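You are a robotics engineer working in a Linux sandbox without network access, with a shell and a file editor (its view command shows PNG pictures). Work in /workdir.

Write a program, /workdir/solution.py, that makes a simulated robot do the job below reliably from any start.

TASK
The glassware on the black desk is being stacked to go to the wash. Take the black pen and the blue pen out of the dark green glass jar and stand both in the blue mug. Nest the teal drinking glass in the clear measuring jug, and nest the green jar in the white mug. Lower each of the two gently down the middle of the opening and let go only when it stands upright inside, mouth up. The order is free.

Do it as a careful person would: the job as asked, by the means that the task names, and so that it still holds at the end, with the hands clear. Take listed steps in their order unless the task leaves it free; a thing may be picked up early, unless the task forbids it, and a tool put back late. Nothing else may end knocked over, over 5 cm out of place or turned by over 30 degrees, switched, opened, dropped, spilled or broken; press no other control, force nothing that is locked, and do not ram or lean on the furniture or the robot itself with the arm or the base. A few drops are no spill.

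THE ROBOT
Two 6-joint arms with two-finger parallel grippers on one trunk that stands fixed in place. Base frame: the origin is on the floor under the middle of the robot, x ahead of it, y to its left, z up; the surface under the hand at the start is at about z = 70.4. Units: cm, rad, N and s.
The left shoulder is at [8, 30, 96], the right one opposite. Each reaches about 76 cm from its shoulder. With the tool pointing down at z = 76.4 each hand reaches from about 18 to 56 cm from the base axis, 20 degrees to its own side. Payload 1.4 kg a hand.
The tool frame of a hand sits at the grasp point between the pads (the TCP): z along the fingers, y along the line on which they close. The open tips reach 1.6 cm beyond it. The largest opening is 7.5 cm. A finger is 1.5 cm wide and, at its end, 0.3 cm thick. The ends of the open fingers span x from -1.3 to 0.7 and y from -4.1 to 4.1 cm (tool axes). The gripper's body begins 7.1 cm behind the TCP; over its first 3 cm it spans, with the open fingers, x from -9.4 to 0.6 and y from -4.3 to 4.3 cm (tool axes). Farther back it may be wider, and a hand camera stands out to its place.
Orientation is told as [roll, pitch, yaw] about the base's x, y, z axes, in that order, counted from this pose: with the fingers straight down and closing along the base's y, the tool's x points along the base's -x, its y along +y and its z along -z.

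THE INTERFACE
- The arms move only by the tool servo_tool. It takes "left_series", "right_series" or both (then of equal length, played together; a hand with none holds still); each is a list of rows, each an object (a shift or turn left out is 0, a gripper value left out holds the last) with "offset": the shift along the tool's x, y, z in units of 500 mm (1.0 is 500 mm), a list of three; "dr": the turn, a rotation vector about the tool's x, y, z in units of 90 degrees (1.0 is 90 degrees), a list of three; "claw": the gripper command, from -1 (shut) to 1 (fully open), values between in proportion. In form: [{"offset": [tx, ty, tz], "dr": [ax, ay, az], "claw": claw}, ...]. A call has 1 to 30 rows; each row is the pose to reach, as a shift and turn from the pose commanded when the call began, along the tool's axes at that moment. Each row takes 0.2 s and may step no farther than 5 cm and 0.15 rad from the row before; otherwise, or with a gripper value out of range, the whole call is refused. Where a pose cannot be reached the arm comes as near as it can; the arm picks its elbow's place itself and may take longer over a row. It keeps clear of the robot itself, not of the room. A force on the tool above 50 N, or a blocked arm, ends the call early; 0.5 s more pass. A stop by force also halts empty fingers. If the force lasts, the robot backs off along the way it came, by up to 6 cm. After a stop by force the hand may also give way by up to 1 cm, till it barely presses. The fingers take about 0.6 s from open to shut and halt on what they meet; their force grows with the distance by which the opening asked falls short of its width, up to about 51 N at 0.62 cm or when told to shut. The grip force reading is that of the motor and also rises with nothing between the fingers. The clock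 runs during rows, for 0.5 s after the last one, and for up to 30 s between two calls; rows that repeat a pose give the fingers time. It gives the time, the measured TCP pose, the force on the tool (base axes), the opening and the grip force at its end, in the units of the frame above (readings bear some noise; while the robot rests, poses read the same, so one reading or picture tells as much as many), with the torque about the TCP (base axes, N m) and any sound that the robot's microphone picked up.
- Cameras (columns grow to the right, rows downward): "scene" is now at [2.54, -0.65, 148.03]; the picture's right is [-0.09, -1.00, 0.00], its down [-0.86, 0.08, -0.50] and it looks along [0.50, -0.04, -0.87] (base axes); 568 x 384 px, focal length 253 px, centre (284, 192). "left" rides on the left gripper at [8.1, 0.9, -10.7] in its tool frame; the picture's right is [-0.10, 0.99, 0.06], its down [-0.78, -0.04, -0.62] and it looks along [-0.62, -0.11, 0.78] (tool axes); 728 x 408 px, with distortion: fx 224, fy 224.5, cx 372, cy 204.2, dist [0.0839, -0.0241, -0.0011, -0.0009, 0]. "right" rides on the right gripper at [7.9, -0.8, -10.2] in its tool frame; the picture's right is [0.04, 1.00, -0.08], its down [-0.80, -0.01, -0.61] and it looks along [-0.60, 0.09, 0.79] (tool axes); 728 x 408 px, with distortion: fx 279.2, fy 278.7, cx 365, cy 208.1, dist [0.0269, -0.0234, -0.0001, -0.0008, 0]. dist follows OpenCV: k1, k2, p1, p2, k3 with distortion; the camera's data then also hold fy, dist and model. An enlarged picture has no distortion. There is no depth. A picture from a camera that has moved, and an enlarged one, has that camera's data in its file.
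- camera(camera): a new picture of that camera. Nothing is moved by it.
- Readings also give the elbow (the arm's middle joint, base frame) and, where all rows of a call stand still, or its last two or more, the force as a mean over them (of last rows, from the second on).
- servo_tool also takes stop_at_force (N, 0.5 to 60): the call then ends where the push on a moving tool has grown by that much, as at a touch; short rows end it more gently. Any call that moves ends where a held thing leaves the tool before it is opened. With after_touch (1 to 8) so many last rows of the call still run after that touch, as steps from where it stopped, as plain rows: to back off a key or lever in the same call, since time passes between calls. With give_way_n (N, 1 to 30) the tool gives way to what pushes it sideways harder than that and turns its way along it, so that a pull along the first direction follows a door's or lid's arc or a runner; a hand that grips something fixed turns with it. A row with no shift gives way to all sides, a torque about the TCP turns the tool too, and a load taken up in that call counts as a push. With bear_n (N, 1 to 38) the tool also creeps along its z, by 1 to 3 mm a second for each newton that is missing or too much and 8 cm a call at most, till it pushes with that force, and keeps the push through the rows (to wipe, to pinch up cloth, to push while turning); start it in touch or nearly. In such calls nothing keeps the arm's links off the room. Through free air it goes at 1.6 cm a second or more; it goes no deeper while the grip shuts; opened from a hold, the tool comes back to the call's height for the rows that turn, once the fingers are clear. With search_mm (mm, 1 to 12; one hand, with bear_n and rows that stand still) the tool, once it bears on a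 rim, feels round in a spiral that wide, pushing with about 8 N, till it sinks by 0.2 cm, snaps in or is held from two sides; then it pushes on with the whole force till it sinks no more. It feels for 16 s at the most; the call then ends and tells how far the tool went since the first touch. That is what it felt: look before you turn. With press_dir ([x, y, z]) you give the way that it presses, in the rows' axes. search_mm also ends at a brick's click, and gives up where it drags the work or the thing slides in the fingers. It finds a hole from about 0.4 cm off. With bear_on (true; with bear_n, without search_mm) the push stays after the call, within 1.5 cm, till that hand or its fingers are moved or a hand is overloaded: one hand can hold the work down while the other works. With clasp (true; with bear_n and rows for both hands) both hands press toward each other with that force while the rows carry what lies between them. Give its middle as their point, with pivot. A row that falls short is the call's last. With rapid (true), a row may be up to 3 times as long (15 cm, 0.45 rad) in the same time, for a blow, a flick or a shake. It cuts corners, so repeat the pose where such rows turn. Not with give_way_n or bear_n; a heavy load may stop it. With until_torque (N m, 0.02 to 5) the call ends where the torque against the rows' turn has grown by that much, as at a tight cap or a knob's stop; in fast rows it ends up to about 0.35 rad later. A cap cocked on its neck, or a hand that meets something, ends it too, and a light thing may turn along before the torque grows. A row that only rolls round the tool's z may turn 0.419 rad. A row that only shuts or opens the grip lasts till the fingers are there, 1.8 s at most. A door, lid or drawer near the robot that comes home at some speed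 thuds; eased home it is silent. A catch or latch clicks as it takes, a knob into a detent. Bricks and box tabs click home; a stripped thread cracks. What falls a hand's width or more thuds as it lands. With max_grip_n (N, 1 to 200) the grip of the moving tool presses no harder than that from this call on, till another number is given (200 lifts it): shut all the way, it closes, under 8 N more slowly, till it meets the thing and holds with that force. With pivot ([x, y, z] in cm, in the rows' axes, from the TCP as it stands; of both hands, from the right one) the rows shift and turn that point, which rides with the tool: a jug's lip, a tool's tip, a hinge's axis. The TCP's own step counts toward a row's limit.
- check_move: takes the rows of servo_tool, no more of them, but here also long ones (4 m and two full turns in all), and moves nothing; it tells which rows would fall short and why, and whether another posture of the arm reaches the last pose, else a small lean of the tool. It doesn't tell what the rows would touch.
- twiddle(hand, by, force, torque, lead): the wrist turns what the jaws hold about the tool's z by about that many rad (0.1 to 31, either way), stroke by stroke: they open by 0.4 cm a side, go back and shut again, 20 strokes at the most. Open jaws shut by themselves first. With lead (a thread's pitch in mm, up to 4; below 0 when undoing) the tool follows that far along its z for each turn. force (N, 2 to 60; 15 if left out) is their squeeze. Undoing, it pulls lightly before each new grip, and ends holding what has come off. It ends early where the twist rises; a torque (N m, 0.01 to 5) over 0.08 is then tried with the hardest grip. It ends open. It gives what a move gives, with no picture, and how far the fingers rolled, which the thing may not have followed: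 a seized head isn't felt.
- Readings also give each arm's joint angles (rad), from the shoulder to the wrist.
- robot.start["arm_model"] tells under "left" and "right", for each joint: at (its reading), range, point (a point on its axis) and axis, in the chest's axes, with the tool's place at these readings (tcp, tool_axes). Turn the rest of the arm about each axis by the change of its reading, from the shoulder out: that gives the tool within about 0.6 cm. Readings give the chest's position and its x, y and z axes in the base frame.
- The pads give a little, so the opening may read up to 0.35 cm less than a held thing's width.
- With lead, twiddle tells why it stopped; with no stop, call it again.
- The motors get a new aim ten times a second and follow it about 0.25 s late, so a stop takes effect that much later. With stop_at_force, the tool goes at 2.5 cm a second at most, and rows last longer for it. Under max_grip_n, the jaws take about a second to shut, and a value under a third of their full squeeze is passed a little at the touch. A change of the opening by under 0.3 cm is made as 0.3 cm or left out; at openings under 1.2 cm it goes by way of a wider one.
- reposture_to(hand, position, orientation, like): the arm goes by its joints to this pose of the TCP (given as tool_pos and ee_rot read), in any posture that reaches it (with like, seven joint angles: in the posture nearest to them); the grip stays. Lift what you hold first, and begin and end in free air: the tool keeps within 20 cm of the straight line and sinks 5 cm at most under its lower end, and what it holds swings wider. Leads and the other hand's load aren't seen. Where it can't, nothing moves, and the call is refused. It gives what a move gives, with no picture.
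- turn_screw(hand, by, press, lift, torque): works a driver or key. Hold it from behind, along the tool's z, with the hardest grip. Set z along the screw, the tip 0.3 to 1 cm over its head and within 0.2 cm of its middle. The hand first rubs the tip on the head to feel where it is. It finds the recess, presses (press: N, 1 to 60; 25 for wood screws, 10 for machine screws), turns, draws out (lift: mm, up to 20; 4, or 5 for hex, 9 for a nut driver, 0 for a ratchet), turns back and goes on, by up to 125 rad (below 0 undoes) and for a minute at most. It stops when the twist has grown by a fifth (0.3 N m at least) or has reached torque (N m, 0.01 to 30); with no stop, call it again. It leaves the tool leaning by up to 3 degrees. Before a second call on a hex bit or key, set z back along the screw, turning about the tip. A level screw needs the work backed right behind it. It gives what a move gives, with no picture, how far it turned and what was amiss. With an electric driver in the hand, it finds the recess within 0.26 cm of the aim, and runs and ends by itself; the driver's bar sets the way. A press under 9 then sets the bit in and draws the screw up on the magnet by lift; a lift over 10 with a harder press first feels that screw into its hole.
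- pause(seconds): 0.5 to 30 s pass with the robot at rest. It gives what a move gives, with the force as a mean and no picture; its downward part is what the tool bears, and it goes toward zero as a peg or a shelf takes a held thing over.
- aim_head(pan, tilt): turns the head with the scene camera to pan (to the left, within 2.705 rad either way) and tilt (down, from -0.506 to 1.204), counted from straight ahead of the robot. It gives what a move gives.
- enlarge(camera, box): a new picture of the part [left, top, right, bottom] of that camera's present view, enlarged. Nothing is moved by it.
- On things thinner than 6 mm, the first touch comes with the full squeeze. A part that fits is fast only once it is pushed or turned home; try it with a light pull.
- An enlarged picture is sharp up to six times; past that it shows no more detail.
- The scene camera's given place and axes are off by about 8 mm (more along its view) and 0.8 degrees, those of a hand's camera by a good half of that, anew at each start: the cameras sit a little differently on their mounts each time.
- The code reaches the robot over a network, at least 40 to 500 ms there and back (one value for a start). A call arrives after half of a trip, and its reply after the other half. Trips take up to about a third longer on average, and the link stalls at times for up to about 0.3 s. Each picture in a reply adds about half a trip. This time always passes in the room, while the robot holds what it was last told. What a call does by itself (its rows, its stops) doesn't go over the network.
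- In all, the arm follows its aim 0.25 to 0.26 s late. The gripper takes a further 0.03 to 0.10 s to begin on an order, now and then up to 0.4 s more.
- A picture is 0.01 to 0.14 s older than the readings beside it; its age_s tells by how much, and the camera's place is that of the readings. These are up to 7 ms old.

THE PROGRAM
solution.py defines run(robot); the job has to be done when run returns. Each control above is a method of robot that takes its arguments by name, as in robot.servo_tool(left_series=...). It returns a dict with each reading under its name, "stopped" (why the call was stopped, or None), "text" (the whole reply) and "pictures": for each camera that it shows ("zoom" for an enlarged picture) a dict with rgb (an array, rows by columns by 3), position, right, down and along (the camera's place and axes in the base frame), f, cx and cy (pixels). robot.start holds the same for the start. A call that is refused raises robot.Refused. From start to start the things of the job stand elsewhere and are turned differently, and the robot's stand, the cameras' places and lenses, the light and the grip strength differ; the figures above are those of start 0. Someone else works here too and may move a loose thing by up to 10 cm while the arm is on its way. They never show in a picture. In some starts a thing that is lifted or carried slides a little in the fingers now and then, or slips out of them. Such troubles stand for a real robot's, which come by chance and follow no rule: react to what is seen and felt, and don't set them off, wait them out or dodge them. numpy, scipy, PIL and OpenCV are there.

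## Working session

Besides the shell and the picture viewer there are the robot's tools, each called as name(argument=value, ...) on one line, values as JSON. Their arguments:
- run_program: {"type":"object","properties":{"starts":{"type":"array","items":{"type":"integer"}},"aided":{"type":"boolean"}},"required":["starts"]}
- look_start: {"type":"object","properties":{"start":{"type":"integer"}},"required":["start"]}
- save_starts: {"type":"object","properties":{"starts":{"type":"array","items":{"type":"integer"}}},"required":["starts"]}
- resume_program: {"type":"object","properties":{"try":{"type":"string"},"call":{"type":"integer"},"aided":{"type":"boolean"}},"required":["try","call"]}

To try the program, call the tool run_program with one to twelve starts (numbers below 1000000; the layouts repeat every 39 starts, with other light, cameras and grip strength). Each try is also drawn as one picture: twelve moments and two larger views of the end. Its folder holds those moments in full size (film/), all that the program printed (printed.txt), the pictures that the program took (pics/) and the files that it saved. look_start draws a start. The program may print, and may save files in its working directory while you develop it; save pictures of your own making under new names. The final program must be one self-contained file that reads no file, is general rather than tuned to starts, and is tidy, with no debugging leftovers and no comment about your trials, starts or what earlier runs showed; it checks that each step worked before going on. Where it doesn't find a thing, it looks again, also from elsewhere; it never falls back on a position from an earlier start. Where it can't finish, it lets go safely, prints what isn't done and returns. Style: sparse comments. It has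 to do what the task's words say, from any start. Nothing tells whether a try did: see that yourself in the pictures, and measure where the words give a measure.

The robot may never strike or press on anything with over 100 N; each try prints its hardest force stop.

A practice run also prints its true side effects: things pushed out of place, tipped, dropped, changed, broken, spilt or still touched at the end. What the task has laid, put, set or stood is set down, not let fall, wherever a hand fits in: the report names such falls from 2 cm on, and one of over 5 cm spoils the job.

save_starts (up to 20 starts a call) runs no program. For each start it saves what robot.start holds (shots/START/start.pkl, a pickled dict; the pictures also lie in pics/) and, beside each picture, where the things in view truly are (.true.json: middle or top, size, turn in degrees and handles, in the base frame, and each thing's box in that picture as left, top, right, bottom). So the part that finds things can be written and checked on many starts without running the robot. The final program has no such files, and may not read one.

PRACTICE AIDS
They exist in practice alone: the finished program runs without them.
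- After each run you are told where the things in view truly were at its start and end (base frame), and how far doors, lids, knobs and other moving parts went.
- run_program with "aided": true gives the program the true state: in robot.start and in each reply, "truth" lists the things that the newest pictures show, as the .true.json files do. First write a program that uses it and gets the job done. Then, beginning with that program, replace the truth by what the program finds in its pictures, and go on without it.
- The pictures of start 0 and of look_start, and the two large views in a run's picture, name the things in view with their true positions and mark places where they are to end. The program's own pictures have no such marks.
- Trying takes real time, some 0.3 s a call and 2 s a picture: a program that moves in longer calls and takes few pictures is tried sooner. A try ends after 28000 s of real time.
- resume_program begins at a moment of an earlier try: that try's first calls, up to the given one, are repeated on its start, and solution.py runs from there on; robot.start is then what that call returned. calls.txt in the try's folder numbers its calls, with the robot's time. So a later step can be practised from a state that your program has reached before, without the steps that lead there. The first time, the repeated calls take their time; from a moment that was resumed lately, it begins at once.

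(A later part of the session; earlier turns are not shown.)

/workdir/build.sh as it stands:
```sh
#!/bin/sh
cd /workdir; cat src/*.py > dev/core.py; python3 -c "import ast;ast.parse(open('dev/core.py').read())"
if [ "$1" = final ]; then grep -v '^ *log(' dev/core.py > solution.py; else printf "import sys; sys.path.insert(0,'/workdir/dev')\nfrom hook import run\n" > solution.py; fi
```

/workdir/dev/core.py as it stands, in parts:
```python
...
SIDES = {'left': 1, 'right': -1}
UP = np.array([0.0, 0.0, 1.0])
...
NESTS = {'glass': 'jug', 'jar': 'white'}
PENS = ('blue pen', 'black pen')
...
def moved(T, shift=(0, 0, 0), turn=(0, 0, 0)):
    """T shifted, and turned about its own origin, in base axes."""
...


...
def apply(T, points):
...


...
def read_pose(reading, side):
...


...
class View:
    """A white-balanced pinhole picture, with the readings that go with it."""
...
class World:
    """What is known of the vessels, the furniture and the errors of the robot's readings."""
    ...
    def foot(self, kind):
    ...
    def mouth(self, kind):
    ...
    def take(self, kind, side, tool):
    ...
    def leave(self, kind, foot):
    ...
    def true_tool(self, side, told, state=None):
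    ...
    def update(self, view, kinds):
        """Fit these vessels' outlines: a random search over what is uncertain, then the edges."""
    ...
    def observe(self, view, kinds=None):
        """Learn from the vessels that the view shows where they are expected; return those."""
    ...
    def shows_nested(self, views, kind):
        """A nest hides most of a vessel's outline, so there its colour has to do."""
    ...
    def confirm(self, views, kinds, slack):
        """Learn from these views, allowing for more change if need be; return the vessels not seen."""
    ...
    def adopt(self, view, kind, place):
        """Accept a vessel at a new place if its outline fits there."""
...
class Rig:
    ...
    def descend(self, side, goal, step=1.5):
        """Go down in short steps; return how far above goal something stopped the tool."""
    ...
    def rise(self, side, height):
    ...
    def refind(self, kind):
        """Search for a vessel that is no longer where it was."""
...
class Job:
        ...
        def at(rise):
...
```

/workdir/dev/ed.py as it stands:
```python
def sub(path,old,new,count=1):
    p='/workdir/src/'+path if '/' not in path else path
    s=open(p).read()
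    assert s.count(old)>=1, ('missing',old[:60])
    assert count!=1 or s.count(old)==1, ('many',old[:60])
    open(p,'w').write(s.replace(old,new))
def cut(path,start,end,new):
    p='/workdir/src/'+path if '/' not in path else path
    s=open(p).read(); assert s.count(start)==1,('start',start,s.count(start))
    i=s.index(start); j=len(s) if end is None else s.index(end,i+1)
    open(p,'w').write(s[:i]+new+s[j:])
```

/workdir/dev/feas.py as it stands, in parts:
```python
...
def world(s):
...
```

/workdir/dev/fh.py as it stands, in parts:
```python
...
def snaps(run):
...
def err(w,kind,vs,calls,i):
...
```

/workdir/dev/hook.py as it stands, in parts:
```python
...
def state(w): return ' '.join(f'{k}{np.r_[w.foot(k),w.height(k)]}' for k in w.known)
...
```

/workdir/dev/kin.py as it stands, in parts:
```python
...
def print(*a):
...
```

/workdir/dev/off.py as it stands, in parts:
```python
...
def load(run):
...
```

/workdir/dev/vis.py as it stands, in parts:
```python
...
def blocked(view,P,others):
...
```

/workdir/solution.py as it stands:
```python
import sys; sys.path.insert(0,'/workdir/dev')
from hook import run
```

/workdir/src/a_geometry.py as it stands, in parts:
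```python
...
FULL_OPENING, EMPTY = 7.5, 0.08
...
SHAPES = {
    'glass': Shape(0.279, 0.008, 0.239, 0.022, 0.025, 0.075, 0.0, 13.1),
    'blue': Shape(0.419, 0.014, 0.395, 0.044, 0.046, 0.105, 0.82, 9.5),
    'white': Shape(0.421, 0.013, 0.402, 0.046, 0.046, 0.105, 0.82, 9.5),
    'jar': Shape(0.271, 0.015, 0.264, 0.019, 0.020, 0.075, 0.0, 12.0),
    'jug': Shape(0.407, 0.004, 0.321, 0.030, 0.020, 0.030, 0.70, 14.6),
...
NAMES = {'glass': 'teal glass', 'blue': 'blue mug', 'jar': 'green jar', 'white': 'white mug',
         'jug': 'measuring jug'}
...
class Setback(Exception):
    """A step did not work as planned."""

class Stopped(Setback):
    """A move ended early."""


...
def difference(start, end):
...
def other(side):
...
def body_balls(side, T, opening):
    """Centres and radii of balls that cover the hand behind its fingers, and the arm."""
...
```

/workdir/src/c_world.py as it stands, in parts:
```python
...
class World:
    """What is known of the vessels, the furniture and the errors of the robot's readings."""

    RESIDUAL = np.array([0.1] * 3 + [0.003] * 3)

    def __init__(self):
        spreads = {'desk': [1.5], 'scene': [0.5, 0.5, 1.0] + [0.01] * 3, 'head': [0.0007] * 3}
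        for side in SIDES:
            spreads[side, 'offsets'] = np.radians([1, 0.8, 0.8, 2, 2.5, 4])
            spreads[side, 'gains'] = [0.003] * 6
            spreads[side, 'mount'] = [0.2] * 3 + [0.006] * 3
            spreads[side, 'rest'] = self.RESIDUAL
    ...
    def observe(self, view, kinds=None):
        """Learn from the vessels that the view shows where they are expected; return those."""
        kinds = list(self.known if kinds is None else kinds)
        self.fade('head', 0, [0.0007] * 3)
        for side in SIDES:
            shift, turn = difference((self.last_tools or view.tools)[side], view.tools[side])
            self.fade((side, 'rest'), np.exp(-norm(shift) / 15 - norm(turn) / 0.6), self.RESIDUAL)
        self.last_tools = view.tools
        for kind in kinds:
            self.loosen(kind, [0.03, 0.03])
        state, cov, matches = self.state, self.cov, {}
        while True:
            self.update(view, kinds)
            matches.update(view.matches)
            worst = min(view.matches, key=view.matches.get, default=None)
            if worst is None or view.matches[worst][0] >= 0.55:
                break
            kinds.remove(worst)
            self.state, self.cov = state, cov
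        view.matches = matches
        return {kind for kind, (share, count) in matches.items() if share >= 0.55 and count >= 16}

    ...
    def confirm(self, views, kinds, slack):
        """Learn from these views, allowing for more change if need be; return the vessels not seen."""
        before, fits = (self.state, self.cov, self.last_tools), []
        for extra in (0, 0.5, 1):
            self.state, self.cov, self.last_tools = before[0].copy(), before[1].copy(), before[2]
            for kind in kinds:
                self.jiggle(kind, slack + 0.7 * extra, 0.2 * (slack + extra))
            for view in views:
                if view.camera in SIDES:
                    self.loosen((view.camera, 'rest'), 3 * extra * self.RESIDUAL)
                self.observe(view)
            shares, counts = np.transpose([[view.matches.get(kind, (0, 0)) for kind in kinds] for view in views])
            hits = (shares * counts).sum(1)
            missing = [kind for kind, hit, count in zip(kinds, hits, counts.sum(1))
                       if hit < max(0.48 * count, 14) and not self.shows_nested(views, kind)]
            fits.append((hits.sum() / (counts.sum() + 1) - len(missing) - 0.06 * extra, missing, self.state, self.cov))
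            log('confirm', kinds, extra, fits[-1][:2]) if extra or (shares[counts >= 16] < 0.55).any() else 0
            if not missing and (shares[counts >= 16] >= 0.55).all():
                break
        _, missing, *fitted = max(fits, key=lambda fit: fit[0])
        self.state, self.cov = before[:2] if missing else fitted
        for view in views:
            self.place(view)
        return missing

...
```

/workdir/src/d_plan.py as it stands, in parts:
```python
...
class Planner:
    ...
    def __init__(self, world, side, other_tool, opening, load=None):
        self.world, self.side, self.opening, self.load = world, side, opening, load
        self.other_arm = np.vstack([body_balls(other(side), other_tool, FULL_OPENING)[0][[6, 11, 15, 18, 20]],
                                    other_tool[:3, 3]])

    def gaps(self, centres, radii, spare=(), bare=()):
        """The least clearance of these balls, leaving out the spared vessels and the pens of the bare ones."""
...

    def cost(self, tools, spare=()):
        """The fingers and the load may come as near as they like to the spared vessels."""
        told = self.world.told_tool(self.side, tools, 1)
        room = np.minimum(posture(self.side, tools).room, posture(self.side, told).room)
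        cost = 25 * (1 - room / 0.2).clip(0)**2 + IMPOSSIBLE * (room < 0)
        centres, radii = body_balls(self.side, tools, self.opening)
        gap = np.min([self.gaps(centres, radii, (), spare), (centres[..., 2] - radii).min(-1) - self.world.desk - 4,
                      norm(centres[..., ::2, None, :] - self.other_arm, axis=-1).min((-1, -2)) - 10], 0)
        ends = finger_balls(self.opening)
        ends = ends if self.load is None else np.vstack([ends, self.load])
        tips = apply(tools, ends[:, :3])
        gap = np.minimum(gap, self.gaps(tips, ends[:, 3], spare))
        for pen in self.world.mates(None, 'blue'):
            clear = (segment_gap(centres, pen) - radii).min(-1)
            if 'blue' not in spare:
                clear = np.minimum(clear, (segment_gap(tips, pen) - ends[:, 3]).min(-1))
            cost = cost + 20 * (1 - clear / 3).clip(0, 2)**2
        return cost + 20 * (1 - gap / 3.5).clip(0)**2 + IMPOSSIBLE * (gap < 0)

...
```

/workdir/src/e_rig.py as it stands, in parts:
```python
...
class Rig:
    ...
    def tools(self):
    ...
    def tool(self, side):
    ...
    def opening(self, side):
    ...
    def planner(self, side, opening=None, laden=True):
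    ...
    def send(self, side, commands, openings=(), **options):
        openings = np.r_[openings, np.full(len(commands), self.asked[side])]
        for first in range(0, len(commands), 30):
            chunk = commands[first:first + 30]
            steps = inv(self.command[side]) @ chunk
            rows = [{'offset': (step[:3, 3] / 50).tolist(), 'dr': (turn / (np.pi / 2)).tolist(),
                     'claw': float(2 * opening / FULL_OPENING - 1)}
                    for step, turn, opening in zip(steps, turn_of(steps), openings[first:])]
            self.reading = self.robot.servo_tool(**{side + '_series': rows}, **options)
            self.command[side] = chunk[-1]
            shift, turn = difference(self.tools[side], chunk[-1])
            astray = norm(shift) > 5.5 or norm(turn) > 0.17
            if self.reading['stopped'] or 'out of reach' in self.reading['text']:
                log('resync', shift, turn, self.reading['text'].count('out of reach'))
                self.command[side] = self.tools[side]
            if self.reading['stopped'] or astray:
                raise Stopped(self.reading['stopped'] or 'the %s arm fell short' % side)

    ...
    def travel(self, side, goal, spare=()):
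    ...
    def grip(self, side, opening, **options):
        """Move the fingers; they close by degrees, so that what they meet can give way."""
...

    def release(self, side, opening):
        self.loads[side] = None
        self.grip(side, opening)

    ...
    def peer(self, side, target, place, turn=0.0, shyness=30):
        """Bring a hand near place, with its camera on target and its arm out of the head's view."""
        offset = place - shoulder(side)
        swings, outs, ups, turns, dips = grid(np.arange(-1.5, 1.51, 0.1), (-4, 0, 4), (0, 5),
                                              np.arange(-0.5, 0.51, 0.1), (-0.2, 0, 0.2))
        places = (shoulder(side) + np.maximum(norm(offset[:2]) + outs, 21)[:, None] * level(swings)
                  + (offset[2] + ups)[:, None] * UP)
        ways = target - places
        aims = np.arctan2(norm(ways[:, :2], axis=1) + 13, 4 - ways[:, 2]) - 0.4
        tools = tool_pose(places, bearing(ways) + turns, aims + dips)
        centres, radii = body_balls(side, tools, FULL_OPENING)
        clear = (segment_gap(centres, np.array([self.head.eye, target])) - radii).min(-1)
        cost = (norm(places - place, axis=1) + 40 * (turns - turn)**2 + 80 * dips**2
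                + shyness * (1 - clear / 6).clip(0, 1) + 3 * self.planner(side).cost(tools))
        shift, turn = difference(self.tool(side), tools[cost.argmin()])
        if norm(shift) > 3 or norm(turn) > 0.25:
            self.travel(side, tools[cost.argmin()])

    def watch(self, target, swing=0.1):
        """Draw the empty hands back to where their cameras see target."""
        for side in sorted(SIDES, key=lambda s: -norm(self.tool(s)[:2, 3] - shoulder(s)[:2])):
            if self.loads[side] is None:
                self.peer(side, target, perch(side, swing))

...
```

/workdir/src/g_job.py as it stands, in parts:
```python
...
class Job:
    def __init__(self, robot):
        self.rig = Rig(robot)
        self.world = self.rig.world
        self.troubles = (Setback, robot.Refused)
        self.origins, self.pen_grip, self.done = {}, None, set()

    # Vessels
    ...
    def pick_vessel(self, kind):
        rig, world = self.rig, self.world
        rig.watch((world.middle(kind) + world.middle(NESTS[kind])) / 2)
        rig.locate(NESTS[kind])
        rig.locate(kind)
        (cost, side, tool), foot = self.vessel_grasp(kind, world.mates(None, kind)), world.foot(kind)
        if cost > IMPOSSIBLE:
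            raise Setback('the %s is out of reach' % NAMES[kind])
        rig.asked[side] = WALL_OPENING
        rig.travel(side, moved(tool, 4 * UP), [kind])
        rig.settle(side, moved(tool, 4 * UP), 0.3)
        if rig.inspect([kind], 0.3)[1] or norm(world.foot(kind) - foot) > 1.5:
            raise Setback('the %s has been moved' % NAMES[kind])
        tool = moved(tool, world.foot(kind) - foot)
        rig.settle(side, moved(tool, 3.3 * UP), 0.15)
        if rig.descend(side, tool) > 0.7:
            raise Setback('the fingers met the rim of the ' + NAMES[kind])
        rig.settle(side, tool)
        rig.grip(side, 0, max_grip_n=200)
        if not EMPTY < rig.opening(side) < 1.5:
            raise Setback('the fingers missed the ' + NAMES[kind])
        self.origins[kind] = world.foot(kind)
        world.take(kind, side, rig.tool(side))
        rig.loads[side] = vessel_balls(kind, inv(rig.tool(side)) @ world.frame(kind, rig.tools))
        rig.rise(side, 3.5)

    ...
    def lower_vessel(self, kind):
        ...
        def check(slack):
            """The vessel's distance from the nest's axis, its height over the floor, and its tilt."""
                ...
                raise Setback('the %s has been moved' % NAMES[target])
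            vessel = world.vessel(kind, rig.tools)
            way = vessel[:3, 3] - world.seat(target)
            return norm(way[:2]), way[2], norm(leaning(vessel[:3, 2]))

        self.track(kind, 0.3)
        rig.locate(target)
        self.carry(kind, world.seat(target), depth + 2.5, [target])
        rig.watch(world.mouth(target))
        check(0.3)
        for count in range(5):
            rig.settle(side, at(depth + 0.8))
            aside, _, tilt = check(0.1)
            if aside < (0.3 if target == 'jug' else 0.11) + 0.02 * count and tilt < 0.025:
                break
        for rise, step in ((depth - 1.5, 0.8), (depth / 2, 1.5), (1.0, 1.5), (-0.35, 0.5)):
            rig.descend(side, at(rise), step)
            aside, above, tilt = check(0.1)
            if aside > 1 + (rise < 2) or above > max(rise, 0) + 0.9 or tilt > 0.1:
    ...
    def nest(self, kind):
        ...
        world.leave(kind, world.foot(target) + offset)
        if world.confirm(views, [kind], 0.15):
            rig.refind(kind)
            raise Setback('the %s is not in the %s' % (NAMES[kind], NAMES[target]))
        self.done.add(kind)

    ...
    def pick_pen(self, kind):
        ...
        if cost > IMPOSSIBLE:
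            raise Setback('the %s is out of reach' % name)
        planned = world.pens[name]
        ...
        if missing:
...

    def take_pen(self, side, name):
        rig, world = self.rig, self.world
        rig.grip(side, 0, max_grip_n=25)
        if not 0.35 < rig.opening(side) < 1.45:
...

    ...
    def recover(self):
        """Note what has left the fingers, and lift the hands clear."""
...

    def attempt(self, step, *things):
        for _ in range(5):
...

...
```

```bash
cd /workdir && sh build.sh && cat > dev/chain.py <<'E'
"""Replays the filter of recorded runs with the present core (plus patches)."""
from off import *
from fh import err
import glob,os
C.log=lambda *a:None
def chain(run,verbose=False):
    start,calls,views=load(run); V={v.id:v for v in views}
    S=pickle.load(open(f'/workdir/runs/{run}/snaps.pkl','rb'))
    w=C.World(); o=C.World(); o.__dict__.update(S[0][1])
    w.known=list(o.known); w.mounts=o.mounts
    first=S[0][0]-2
    # survey
    import re
    last=None
    w.known=[]
    for l in open(f'/workdir/runs/{run}/log.txt'):
        if l.startswith('SYNTH') and 'False' not in l: break
        m=re.match(r'  cand #(\d+) (\w+) (\[.*\])',l)
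        if m: cand=(m[2],eval(m[3])); pend=True; last='cand' if cand[1] else None; continue
        m=re.match(r'  obs #(\d+)',l)
        if m:
            if last=='cand': cur=V[int(m[1])]
            else: w.observe(V[int(m[1])])
        m=re.match(r'  adopt (\w+) (\w+)',l)
        if m:
            p=cand[1].pop(0)
            if m[2]=='True':
                if not w.adopt(cur,m[1],p): print('adopt failed',m[1])
            if m[2]=='True' or not cand[1]: last=None
    out=[]; prev=0; grips={}
    for i,d,kinds,slack in S:
        o.__dict__.update(d)
        vs=[V[i]] if slack==0.05 else [V[j] for j in (i-2,i-1,i)]
        for k in list(w.held):
            if k not in o.held or not np.allclose(o.held[k][1],grips[k]):
                t=C.NESTS[k]; w.leave(k,o.foot(k)-o.foot(t)+w.foot(t) if k not in o.held else orig[k])
        for k,(side,g) in o.held.items():
            if k not in w.held:
                j=max(j for j in range(i) if 'max_grip_n' in calls[j][1]); orig={k:w.foot(k)}
                w.take(k,side,w.true_tool(side,C.read_pose(calls[j][2],side))); grips[k]=g
        for k in w.known:
            if k not in w.held and (C.norm(w.foot(k)-o.foot(k))>2 or (i==prev and k in kinds)):
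                t='blue' if i!=prev else C.NESTS[k]; f=o.foot(k)-o.foot(t)+w.foot(t); w.leave(k,f)
        prev=i
        miss=w.confirm(vs,kinds,slack)
        sh=[(s,n) for v in vs for s,n in v.matches.values()]; q=sum(s*n for s,n in sh)/max(1,sum(n for s,n in sh))
        e=np.full(4,np.nan)
        if kinds[0] in w.held and len(kinds)>1: e=err(w,kinds[0],vs,calls,i)
        out.append((q,len(miss),kinds[0]=='jar',*e))
        if verbose: print(i,kinds,miss,'%.2f'%q,e,[w.state[w.at[s,'rest']]*[1,1,1,57,57,57] for s in C.SIDES])
    out=np.array(out); j=out[:,2]>0; xy=np.hypot(out[:,3],out[:,4])
    print(run,'share %.3f missing %d | glass xy %.2f max %.2f z %.2f | jar xy %.2f max %.2f z %.2f tilt %.1f'%(out[:,0].mean(),out[:,1].sum(),np.nanmean(xy[~j]),np.nanmax(xy[~j]),np.nanmean(abs(out[~j,5])),np.nanmean(xy[j]),np.nanmax(xy[j]),np.nanmean(abs(out[j,5])),np.nanmean(abs(out[j,6]))),flush=True)
if __name__=='__main__':
    exec(sys.argv[1])
    for a in sys.argv[2:]:
        for d in sorted(glob.glob('/workdir/runs/'+a.rstrip('+'))): chain(os.path.basename(d),a.endswith('+'))
E
cd dev; export OMP_NUM_THREADS=1 OPENBLAS_NUM_THREADS=1; time (python3 chain.py '' '01[78]*' > /tmp/a.txt 2>&1 & python3 chain.py 'C.World.RESIDUAL=np.array([.25]*3+[.01]*3)' '01[78]*' > /tmp/b.txt 2>&1; wait); cat /tmp/a.txt /tmp/b.txt
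```

```text
017_start11 share 0.815 missing 0 | glass xy 0.06 max 0.10 z 0.13 | jar xy 0.16 max 0.23 z 0.16 tilt 0.5
017_start30 share 0.792 missing 2 | glass xy 0.10 max 0.13 z 0.16 | jar xy 0.05 max 0.14 z 0.17 tilt 0.8
018_start1 share 0.790 missing 0 | glass xy 0.09 max 0.13 z 0.06 | jar xy 0.17 max 0.46 z 0.14 tilt 0.6
018_start17 share 0.817 missing 0 | glass xy 0.04 max 0.10 z 0.04 | jar xy 0.14 max 0.24 z 0.08 tilt 0.6
018_start21 share 0.788 missing 0 | glass xy 0.07 max 0.15 z 0.06 | jar xy 0.14 max 0.20 z 0.13 tilt 1.4
018_start36 share 0.776 missing 0 | glass xy 0.10 max 0.16 z 0.11 | jar xy 0.11 max 0.25 z 0.04 tilt 0.8
018_start8 share 0.828 missing 4 | glass xy 0.08 max 0.14 z 0.12 | jar xy 0.17 max 0.41 z 0.16 tilt 1.5
017_start11 share 0.820 missing 0 | glass xy 0.08 max 0.11 z 0.15 | jar xy 0.14 max 0.18 z 0.18 tilt 0.4
017_start30 share 0.793 missing 2 | glass xy 0.10 max 0.14 z 0.25 | jar xy 0.08 max 0.16 z 0.20 tilt 0.8
018_start1 share 0.801 missing 0 | glass xy 0.09 max 0.15 z 0.06 | jar xy 0.19 max 0.42 z 0.12 tilt 1.0
018_start17 share 0.823 missing 0 | glass xy 0.05 max 0.08 z 0.03 | jar xy 0.12 max 0.22 z 0.07 tilt 0.7
018_start21 share 0.788 missing 0 | glass xy 0.08 max 0.18 z 0.09 | jar xy 0.13 max 0.20 z 0.07 tilt 1.3
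018_start36 share 0.790 missing 0 | glass xy 0.12 max 0.26 z 0.13 | jar xy 0.09 max 0.26 z 0.11 tilt 0.7
018_start8 share 0.833 missing 4 | glass xy 0.07 max 0.13 z 0.14 | jar xy 0.27 max 0.57 z 0.14 tilt 0.8
018_start9 share 0.840 missing 0 | glass xy 0.03 max 0.03 z 0.11 | jar xy 0.23 max 0.38 z 0.21 tilt 0.8
real	6m46.564s
user	6m35.121s
sys	1m33.807s
```

```bash
cd /workdir; tail -3 /tmp/a.txt; free -m; ps aux --sort=-rss | head -5 | cut -c1-160
```

```text
018_start21 share 0.788 missing 0 | glass xy 0.07 max 0.15 z 0.06 | jar xy 0.14 max 0.20 z 0.13 tilt 1.4
018_start36 share 0.776 missing 0 | glass xy 0.10 max 0.16 z 0.11 | jar xy 0.11 max 0.25 z 0.04 tilt 0.8
018_start8 share 0.828 missing 4 | glass xy 0.08 max 0.14 z 0.12 | jar xy 0.17 max 0.41 z 0.16 tilt 1.5
               total        used        free      shared  buff/cache   available
Mem:            3987         291        3786          13          67        3696
Swap:              0           0           0
USER       PID %CPU %MEM    VSZ   RSS TTY      STAT START   TIME COMMAND
root         1  0.2  0.3  65840 13624 ?        S<Ll 07:37   0:55 /process_api --firecracker-init --addr 0.0.0.0:2024 --max-ws-buffer-size 32768 --block-local-co
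agent     6536  0.0  0.1   7112  4232 ?        R    13:15   0:00 ps aux --sort=-rss
agent      446  0.0  0.0   6168  3660 ?        Ss   07:37   0:00 bash /dev/fd/3
```

```bash
cd /workdir/dev && python3 - <<'E'
from ed import *
sub('/workdir/dev/chain.py',"start,calls,views=load(run); V={v.id:v for v in views}","start,calls=pickle.load(open(f'/workdir/runs/{run}/calls.pkl','rb')); V=Lazy(calls)")
s=open('off.py').read()
if 'class Lazy' not in s:
    open('off.py','a').write('''class Lazy:
    def __init__(s,calls): s.calls=calls
    def __getitem__(s,i):
        n,k,r=s.calls[i-1]; reading=next(c[2] for c in s.calls[i-1::-1] if 'left_tool_pos' in c[2]); p=list(r['pictures'].values())[0]
        v=C.View(k['camera'],dict(p,rgb=cv2.imdecode(p['rgb'],1)),reading); v.id=i; return v
''')
sub('c_world.py',"RESIDUAL = np.array([0.1] * 3 + [0.003] * 3)","RESIDUAL = np.array([0.25] * 3 + [0.01] * 3)")
sub('c_world.py',"np.exp(-norm(shift) / 15 - norm(turn) / 0.6)","np.exp(-(norm(shift) / 25 + norm(turn))**1.5)")
sub('c_world.py',"3 * extra * self.RESIDUAL","1.5 * extra * self.RESIDUAL")
E
sh ../build.sh; export OMP_NUM_THREADS=1 OPENBLAS_NUM_THREADS=1; (python3 chain.py '' '017*' '018_start1+' 018_start17 018_start21 > /tmp/a.txt 2>&1 & python3 chain.py '' '018_start8+' 018_start9 018_start36 > /tmp/b.txt 2>&1; wait); cat /tmp/a.txt /tmp/b.txt | grep -e share -e "'jar', 'white'" | sed 's/array//g; s/  */ /g'
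```

```text
017_start11 share 0.821 missing 0 | glass xy 0.08 max 0.10 z 0.16 | jar xy 0.15 max 0.24 z 0.17 tilt 0.5
017_start30 share 0.795 missing 2 | glass xy 0.10 max 0.14 z 0.26 | jar xy 0.06 max 0.17 z 0.20 tilt 0.8
225 ['jar', 'white'] [] 0.77 [-0.03 -0.14 0.03 1.25] [([ 0. , -0.18, -0.08, -0.22, -0.12, 0.03]), ([ 0.02, 0.18, 0.09, -0.37, -0.47, -0.27])]
230 ['jar', 'white'] [] 0.79 [ 0.1 -0.09 0.16 -1.45] [([ 0.06, -0.18, -0.03, -0.2 , -0.11, -0. ]), ([ 0. , 0.16, 0.1 , -0.4 , -0.58, -0.2 ])]
238 ['jar', 'white'] [] 0.80 [0.14 0.07 0.07 0.47] [([ 0.05, -0.18, -0.04, -0.17, -0.1 , -0.01]), ([-0.01, 0.16, 0.1 , -0.41, -0.59, -0.21])]
244 ['jar', 'white'] [] 0.78 [0.14 0.03 0.13 0.41] [([ 0.02, -0.19, -0.05, -0.16, -0.06, -0. ]), ([-0.01, 0.16, 0.11, -0.42, -0.61, -0.21])]
251 ['jar', 'white'] [] 0.83 [ 0.22 -0.06 0.09 -0.66] [([ 0.03, -0.15, -0.07, -0.04, -0.07, 0.04]), ([-0.02, 0.16, 0.11, -0.43, -0.63, -0.21])]
257 ['jar', 'white'] [] 0.88 [ 0.17 -0. 0.09 -1.73] [([-0. , -0.06, -0.05, -0.09, -0.4 , -0.17]), ([-0.02, 0.15, 0.12, -0.44, -0.65, -0.2 ])]
263 ['jar', 'white'] [] 0.84 [-0.13 -0.16 0.13 -1.18] [([-0.02, -0.06, -0. , -0.21, -0.31, -0.18]), ([-0.02, 0.15, 0.11, -0.44, -0.67, -0.19])]
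269 ['jar', 'white'] [] 0.84 [ 0.07 -0.17 0.13 -1.32] [([-0. , -0.09, -0.02, -0.25, -0.36, -0.2 ]), ([-0.02, 0.16, 0.11, -0.45, -0.67, -0.19])]
018_start1 share 0.801 missing 0 | glass xy 0.09 max 0.12 z 0.07 | jar xy 0.17 max 0.23 z 0.10 tilt 1.1
018_start17 share 0.822 missing 0 | glass xy 0.06 max 0.14 z 0.11 | jar xy 0.15 max 0.23 z 0.08 tilt 0.6
018_start21 share 0.793 missing 0 | glass xy 0.08 max 0.18 z 0.07 | jar xy 0.11 max 0.17 z 0.08 tilt 1.2
283 ['jar', 'white'] [] 0.84 [-0.39 0.32 0.19 0.45] [([-0.02, 0.02, -0.07, -0.38, -0.08, -0.08]), ([-0. , 0.1 , -0.18, 0.05, 0.07, 0.06])]
287 ['jar', 'white'] [] 0.83 [-0.35 0.28 0.13 -1.51] [([-0.02, 0.03, -0.07, -0.38, -0.09, -0.08]), ([-0. , 0.1 , -0.17, 0.04, 0.06, 0.06])]
293 ['jar', 'white'] [] 0.84 [-0.1 0.08 0.07 -1.02] [([-0.02, 0.03, -0.07, -0.37, -0.09, -0.08]), ([ 0. , 0.07, -0.19, 0.04, 0.06, 0.05])]
299 ['jar', 'white'] [] 0.88 [-0.08 0.03 0.07 -0.75] [([-0.02, 0.03, -0.07, -0.36, -0.1 , -0.08]), ([-0.01, 0.04, -0.37, 0.11, 0.51, -0.02])]
305 ['jar', 'white'] [] 0.87 [-0.04 0.01 0.11 -0.87] [([-0.02, 0.03, -0.07, -0.36, -0.11, -0.08]), ([-0.02, 0.03, -0.52, -0.05, -0.01, 0.17])]
311 ['jar', 'white'] [] 0.88 [-0.03 -0.08 0.06 0.14] [([-0.02, 0.03, -0.07, -0.36, -0.12, -0.08]), ([-0.04, 0.04, -0.61, -0.18, -0.44, 0.26])]
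018_start8 share 0.835 missing 4 | glass xy 0.08 max 0.13 z 0.14 | jar xy 0.21 max 0.50 z 0.10 tilt 0.8
018_start9 share 0.840 missing 0 | glass xy 0.03 max 0.04 z 0.11 | jar xy 0.19 max 0.37 z 0.18 tilt 1.0
018_start36 share 0.786 missing 0 | glass xy 0.09 max 0.15 z 0.14 | jar xy 0.12 max 0.29 z 0.07 tilt 0.7
```

```bash
cd /workdir && python3 dev/mont.py 3 520 runs/018_start8/v/{285,286,287}.jpg runs/018_start1/v/{228,229,230}.jpg; ls runs/018_start9/v | tr '\n' ' ' | cut -c1-700
```

```text
007.jpg 008.jpg 009.jpg 010.jpg 011.jpg 015.jpg 016.jpg 018.jpg 020.jpg 023.jpg 024.jpg 026.jpg 028.jpg 031.jpg 032.jpg 033.jpg 034.jpg 035.jpg 036.jpg 039.jpg 040.jpg 041.jpg 050.jpg 051.jpg 052.jpg 053.jpg 054.jpg 055.jpg 057.jpg 058.jpg 059.jpg 063.jpg 064.jpg 065.jpg 070.jpg 071.jpg 072.jpg 077.jpg 078.jpg 079.jpg 085.jpg 086.jpg 087.jpg 091.jpg 092.jpg 093.jpg 098.jpg 099.jpg 100.jpg 103.jpg 104.jpg 105.jpg 107.jpg 109.jpg 112.jpg 113.jpg 114.jpg 133.jpg 134.jpg 135.jpg 137.jpg 138.jpg 139.jpg 151.jpg 152.jpg 153.jpg 154.jpg 155.jpg 156.jpg 158.jpg 160.jpg 163.jpg 164.jpg 165.jpg 179.jpg 180.jpg 181.jpg 183.jpg 184.jpg 185.jpg 197.jpg 198.jpg 199.jpg 200.jpg 201.jpg 202.jpg 203.jpg 204.
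```

View /workdir/v/m.png

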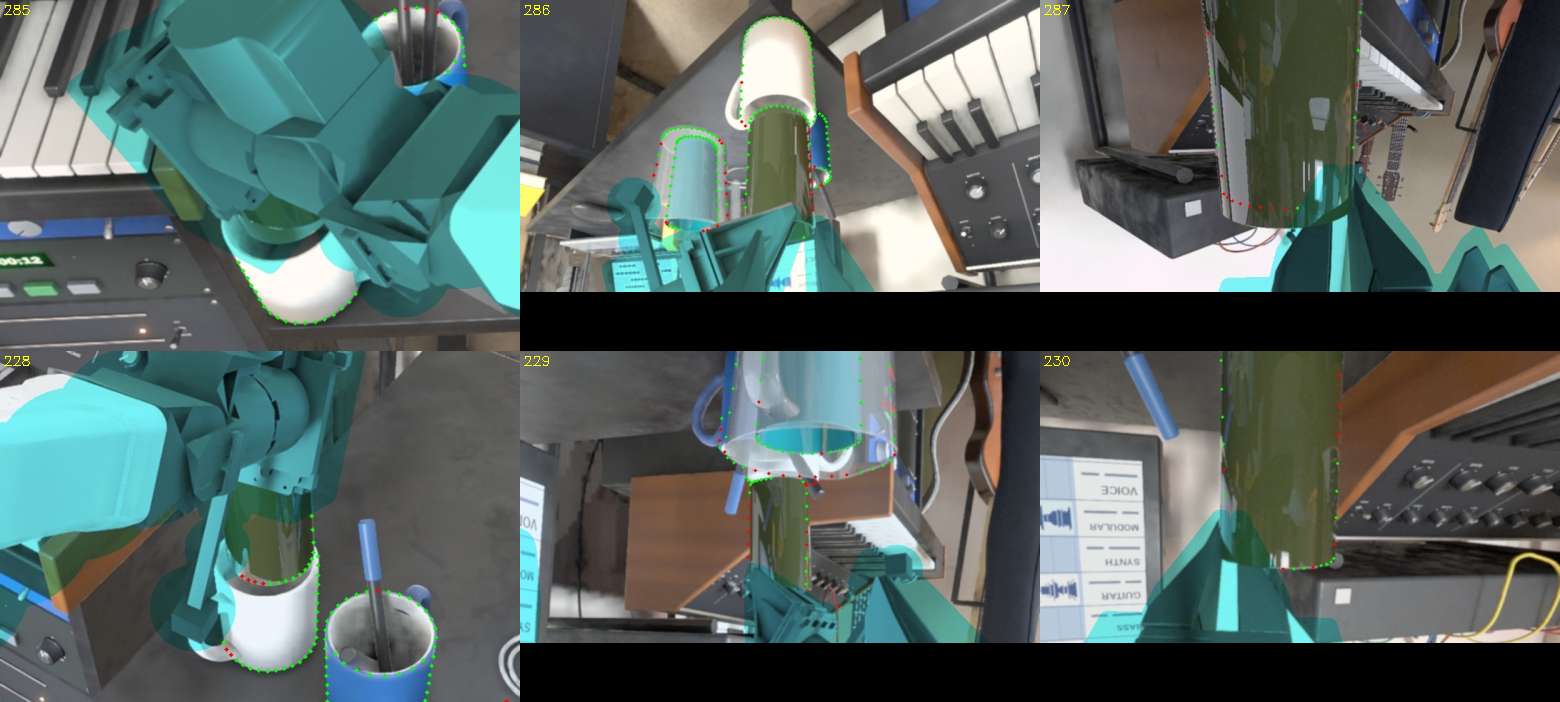

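```bash
cd /workdir/dev && python3 - <<'E'
from ed import *
sub('c_world.py',"if hit < max(0.48 * count, 14) and","if hit < 0.48 * count and")
sub('c_world.py','allowing for more change if need be; return the vessels not seen."""','allowing for more change if need be; return the vessels that are gone."""')
sub('e_rig.py','''    def release(self, side, opening):''','''    def clasp(self, side, force):
        """Shut the fingers, and once more if the thing gave way and left the grip slack."""
        self.grip(side, 0, max_grip_n=force)
        for _ in range(3):
            if self.reading[side + '_grip_force'] < min(0.7 * force, 40) and self.opening(side) > EMPTY:
                self.grip(side, self.opening(side) + 0.6)
                self.asked[side] = 0
                self.grip(side, 0)

    def release(self, side, opening):''')
cut('e_rig.py','''        cost = (norm(places - place, axis=1) + 40''','''    def watch(''','''        planner = self.planner(side, FULL_OPENING)
        cost = (norm(places - place, axis=1) + 40 * (turns - turn)**2 + 80 * dips**2 + 3 * planner.cost(tools)
                + shyness * ((1 - clear / 6).clip(0, 1)
                             + planner.blocked((tools @ self.brackets[side])[:, :3, 3], target)))
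        shift, turn = difference(self.tool(side), tools[cost.argmin()])
        if norm(shift) > 3 or norm(turn) > 0.25:
            self.travel(side, tools[cost.argmin()])
        if self.asked[side] < FULL_OPENING:
            self.grip(side, FULL_OPENING)

''')
sub('d_plan.py','''        self.other_arm = np.vstack([body_balls(other(side), other_tool, FULL_OPENING)[0][[6, 11, 15, 18, 20]],
                                    other_tool[:3, 3]])
''','''        self.other_balls = body_balls(other(side), other_tool, FULL_OPENING)
        self.other_arm = np.vstack([self.other_balls[0][[6, 11, 15, 18, 20]], other_tool[:3, 3]])
''')
sub('d_plan.py','''    def cost(self, tools, spare=()):''','''    def blocked(self, eyes, target):
        """From 0 to 1, how much of a vessel at target is hidden from these eyes."""
        parts, (centres, radii) = np.linspace(0.1, 0.85, 8), self.other_balls
        sights = eyes[:, None] + parts[:, None] * (target - eyes[:, None])
        spare = [kind for kind in self.world.known if norm((self.world.foot(kind) - target)[:2]) < 3]
        arm = (norm(sights[:, :, None] - centres, axis=-1) - radii - 4 * parts[:, None]).min((1, 2))
        return (-np.minimum(self.gaps(sights, 4 * parts, spare, SHAPES), arm) / 6).clip(0, 1)

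    def cost(self, tools, spare=()):''')
sub('g_job.py',"rig.grip(side, 0, max_grip_n=200)","rig.clasp(side, 200)")
sub('g_job.py',"rig.grip(side, 0, max_grip_n=25)","rig.clasp(side, 25)")
sub('a_geometry.py','''class Stopped(Setback):
    """A move ended early."""
''','''class OutOfReach(Setback):
    """Neither hand can get at a thing as everything stands now."""
''')
sub('e_rig.py',"raise Stopped(","raise Setback(")
sub('g_job.py',"raise Setback('the %s is out of reach' % NAMES[kind])","raise OutOfReach('the %s is out of reach' % NAMES[kind])")
sub('g_job.py',"raise Setback('the %s is out of reach' % name)","raise OutOfReach('the %s is out of reach' % name)")
E
grep -n Stopped ../src/*.py; cat d30.py; cat feas.py | head -60
```

```text
import pickle,numpy as np,core as C,feas,time
def snapjob(run,n=-1):
    i,d,kinds,slack=pickle.load(open(f'/workdir/runs/{run}/snaps.pkl','rb'))[n]
    w=C.World(); w.__dict__.update(d); j=C.Job.__new__(C.Job); j.world=w; j.rig=feas.Stub(w); return j
if __name__=='__main__':
    j=snapjob('016_start30'); w=j.world
    pitches, walls = C.grid(np.arange(0.1, 1.41, 0.1), (1, -1))
    grips = C.wall_grips('glass', w.height('glass'), pitches, walls)
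    for side in C.SIDES:
        p=j.rig.planner(side,4.0); t=time.time()
        a=C.best_heading(p,w.foot('glass'),grips,4,['glass'])[1]; b=C.best_heading(p,w.seat('jug'),grips,w.height('jug')+2,['glass','jug'])[1]
        c=C.best_heading(p,w.seat('jug'),grips,0,['glass','jug'])[1]
        print(side,time.time()-t); print(np.array([100*pitches,a,b,c]).clip(0,999).astype(int))
import sys,numpy as np,time,re,glob,pickle
import core as C
from cal import named
from sv import kframe
np.set_printoptions(precision=2,suppress=True,linewidth=200)
OUT=[]
C.log=lambda *a:OUT.append(a)
def world(s):
    w=C.World()
    for f in sorted(glob.glob('/workdir/runs/*_start*/log.txt'))[::-1]:
        if int(re.search(r'start(\d+)',f)[1])%39==s and kframe(s) is None:
            l=[x for x in open(f) if x.startswith('SYNTH (')]
            if l:
                v=[np.array(x.replace(',',' ').split(),float) for x in re.findall(r'\[(.*?)\]',l[0])]; K=v[0]; yaw=float(re.search(r'float64\((.*?)\)',l[0])[1]); break
    else: K,yaw=kframe(s)
    N=named(s); w.state[w.at['desk']]=N[0][1][2]
    for k,p,h in N: w.put(k,[p[0],p[1],0,0,0,h],[0]*6); w.known.append(k)
    w.synth=C.pose((K[0],K[1],w.desk),(0,0,yaw))
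    return w
class Stub:
    def __init__(s,w): s.world=w; s.loads=dict(left=None,right=None)
    def planner(s,side,opening=None,laden=True): return C.Planner(s.world,side,C.tool_pose(C.perch(C.other(side)),0,.6),opening or 1,s.loads[side] if laden else None)
def job(s):
    j=C.Job.__new__(C.Job); j.world=world(s); j.rig=Stub(j.world); return j
if __name__=='__main__':
  for s in (map(int,sys.argv[2:]) if sys.argv[2:] else range(39)):
    try: j=job(s); w=j.world; assert len(w.known)==5
    except Exception as e: print(s,'no truth'); continue
    line=f'{s:2d}'; t=time.time()
    def ves(kind):
        OUT.clear(); c,side,tool=j.vessel_grasp(kind); o=[o for o in OUT if o[2]==side][0]
        return ' | %s %s %3.0f p%.2f d%.1f o%.1f'%(kind[0],side[0],c,o[4],o[6],o[7])
    line+=ves('glass')
    if sys.argv[1]=='v': print(line+ves('jar')); continue
    L,r=w.pen_size(); f=w.seat('jar'); u=C.unit((f-C.shoulder(min(C.SIDES,key=lambda s:C.norm(f-C.shoulder(s)))))*(1,1,0)); n=np.cross(C.UP,u)
    w.pens={'blue pen':np.array([f,f+L*C.UP])+1.5*u+1.3*n,'black pen':np.array([f-2*u,f-2*u+L*C.unit(C.UP+.38*u)])-.5*n}
    for name in C.PENS:
        OUT.clear()
        (c,pull),side=min(((j.pen_grasp(side,name),side) for side in C.SIDES),key=lambda o:o[0][0]); o=[o[4] for o in OUT if o[2]==side][0]
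        line+=f' | {side[0]} {c:3.0f} p{o[1]:.1f} t{o[3]:.1f}'
        j.pen_grip=C.apply(C.inv(pull[0]),w.pens.pop(name)); w.homes[name]=side; T=j.pen_stand(side,name,'blue'); w.homes[name]='blue'; w.pens[name]=C.apply(T,j.pen_grip)
        line+=' put %3.0f l%.1f'%(OUT[-1][1],OUT[-1][4])
    print(line+ves('jar'),flush=True)
```

```bash
cd /workdir/dev && python3 - <<'E'
from ed import *
sub('g_job.py','''        self.origins, self.pen_grip, self.done = {}, None, set()
''','''        self.origins, self.pen_grip, self.done, self.shaken = {}, None, set(), False
''')
sub('g_job.py','''        rig.watch(world.mouth(target))
        check(0.3)
''','''        for swing in (-0.7, 0.3):
            rig.watch(world.mouth(target), swing)
            check(0.2)
''')
sub('g_job.py','''        if world.confirm(views, [kind], 0.15):
            rig.refind(kind)''','''        world.confirm(views, [kind], 0.15)
        if not world.shows_nested(views, kind):
            rig.refind(kind)''')
cut('g_job.py','''    def attempt(self''',None,'''    def let_go(self):
        """As a last resort, lower what is held until it rests on something, and open the hand."""
        rig = self.rig
        for side in SIDES:
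            if rig.loads[side] is not None:
                lowest = (apply(rig.tool(side), rig.loads[side][:, :3])[:, 2] - rig.loads[side][:, 3]).min()
                rig.descend(side, moved(rig.tool(side), (self.world.desk - lowest - 2) * UP))
                rig.release(side, rig.opening(side) + 1.5)
                rig.rise(side, 6.5)

    def attempt(self, step, *things):
        """Try a step a few times; return whether it worked."""
        for _ in range(4):
            try:
                if self.shaken:
                    self.recover()
                self.shaken = False
                step(*things)
                return True
            except self.troubles as trouble:
                print(trouble)
                self.shaken = True
                if isinstance(trouble, OutOfReach):
                    break
        return False

    def work(self):
        if not self.attempt(self.rig.survey):
            return
        # Each further round checks that all still holds, and takes up what is left.
        for _ in range(4):
            before = set(self.done)
            for step in ((self.nest, 'glass'), (self.move_pens,), (self.nest, 'jar')):
                if not self.attempt(*step) and not self.attempt(self.put_back):
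                    self.attempt(self.let_go)
                    return
            if before == self.done == {*PENS, *NESTS}:
                return


def run(robot):
    job = Job(robot)
    job.work()
    undone = [NAMES.get(thing, thing) for thing in (*PENS, *NESTS) if thing not in job.done]
    print('Not done: ' + ', '.join(undone) if undone else 'Done.')
''')
E
sh ../build.sh
```

```text
(no output)
```

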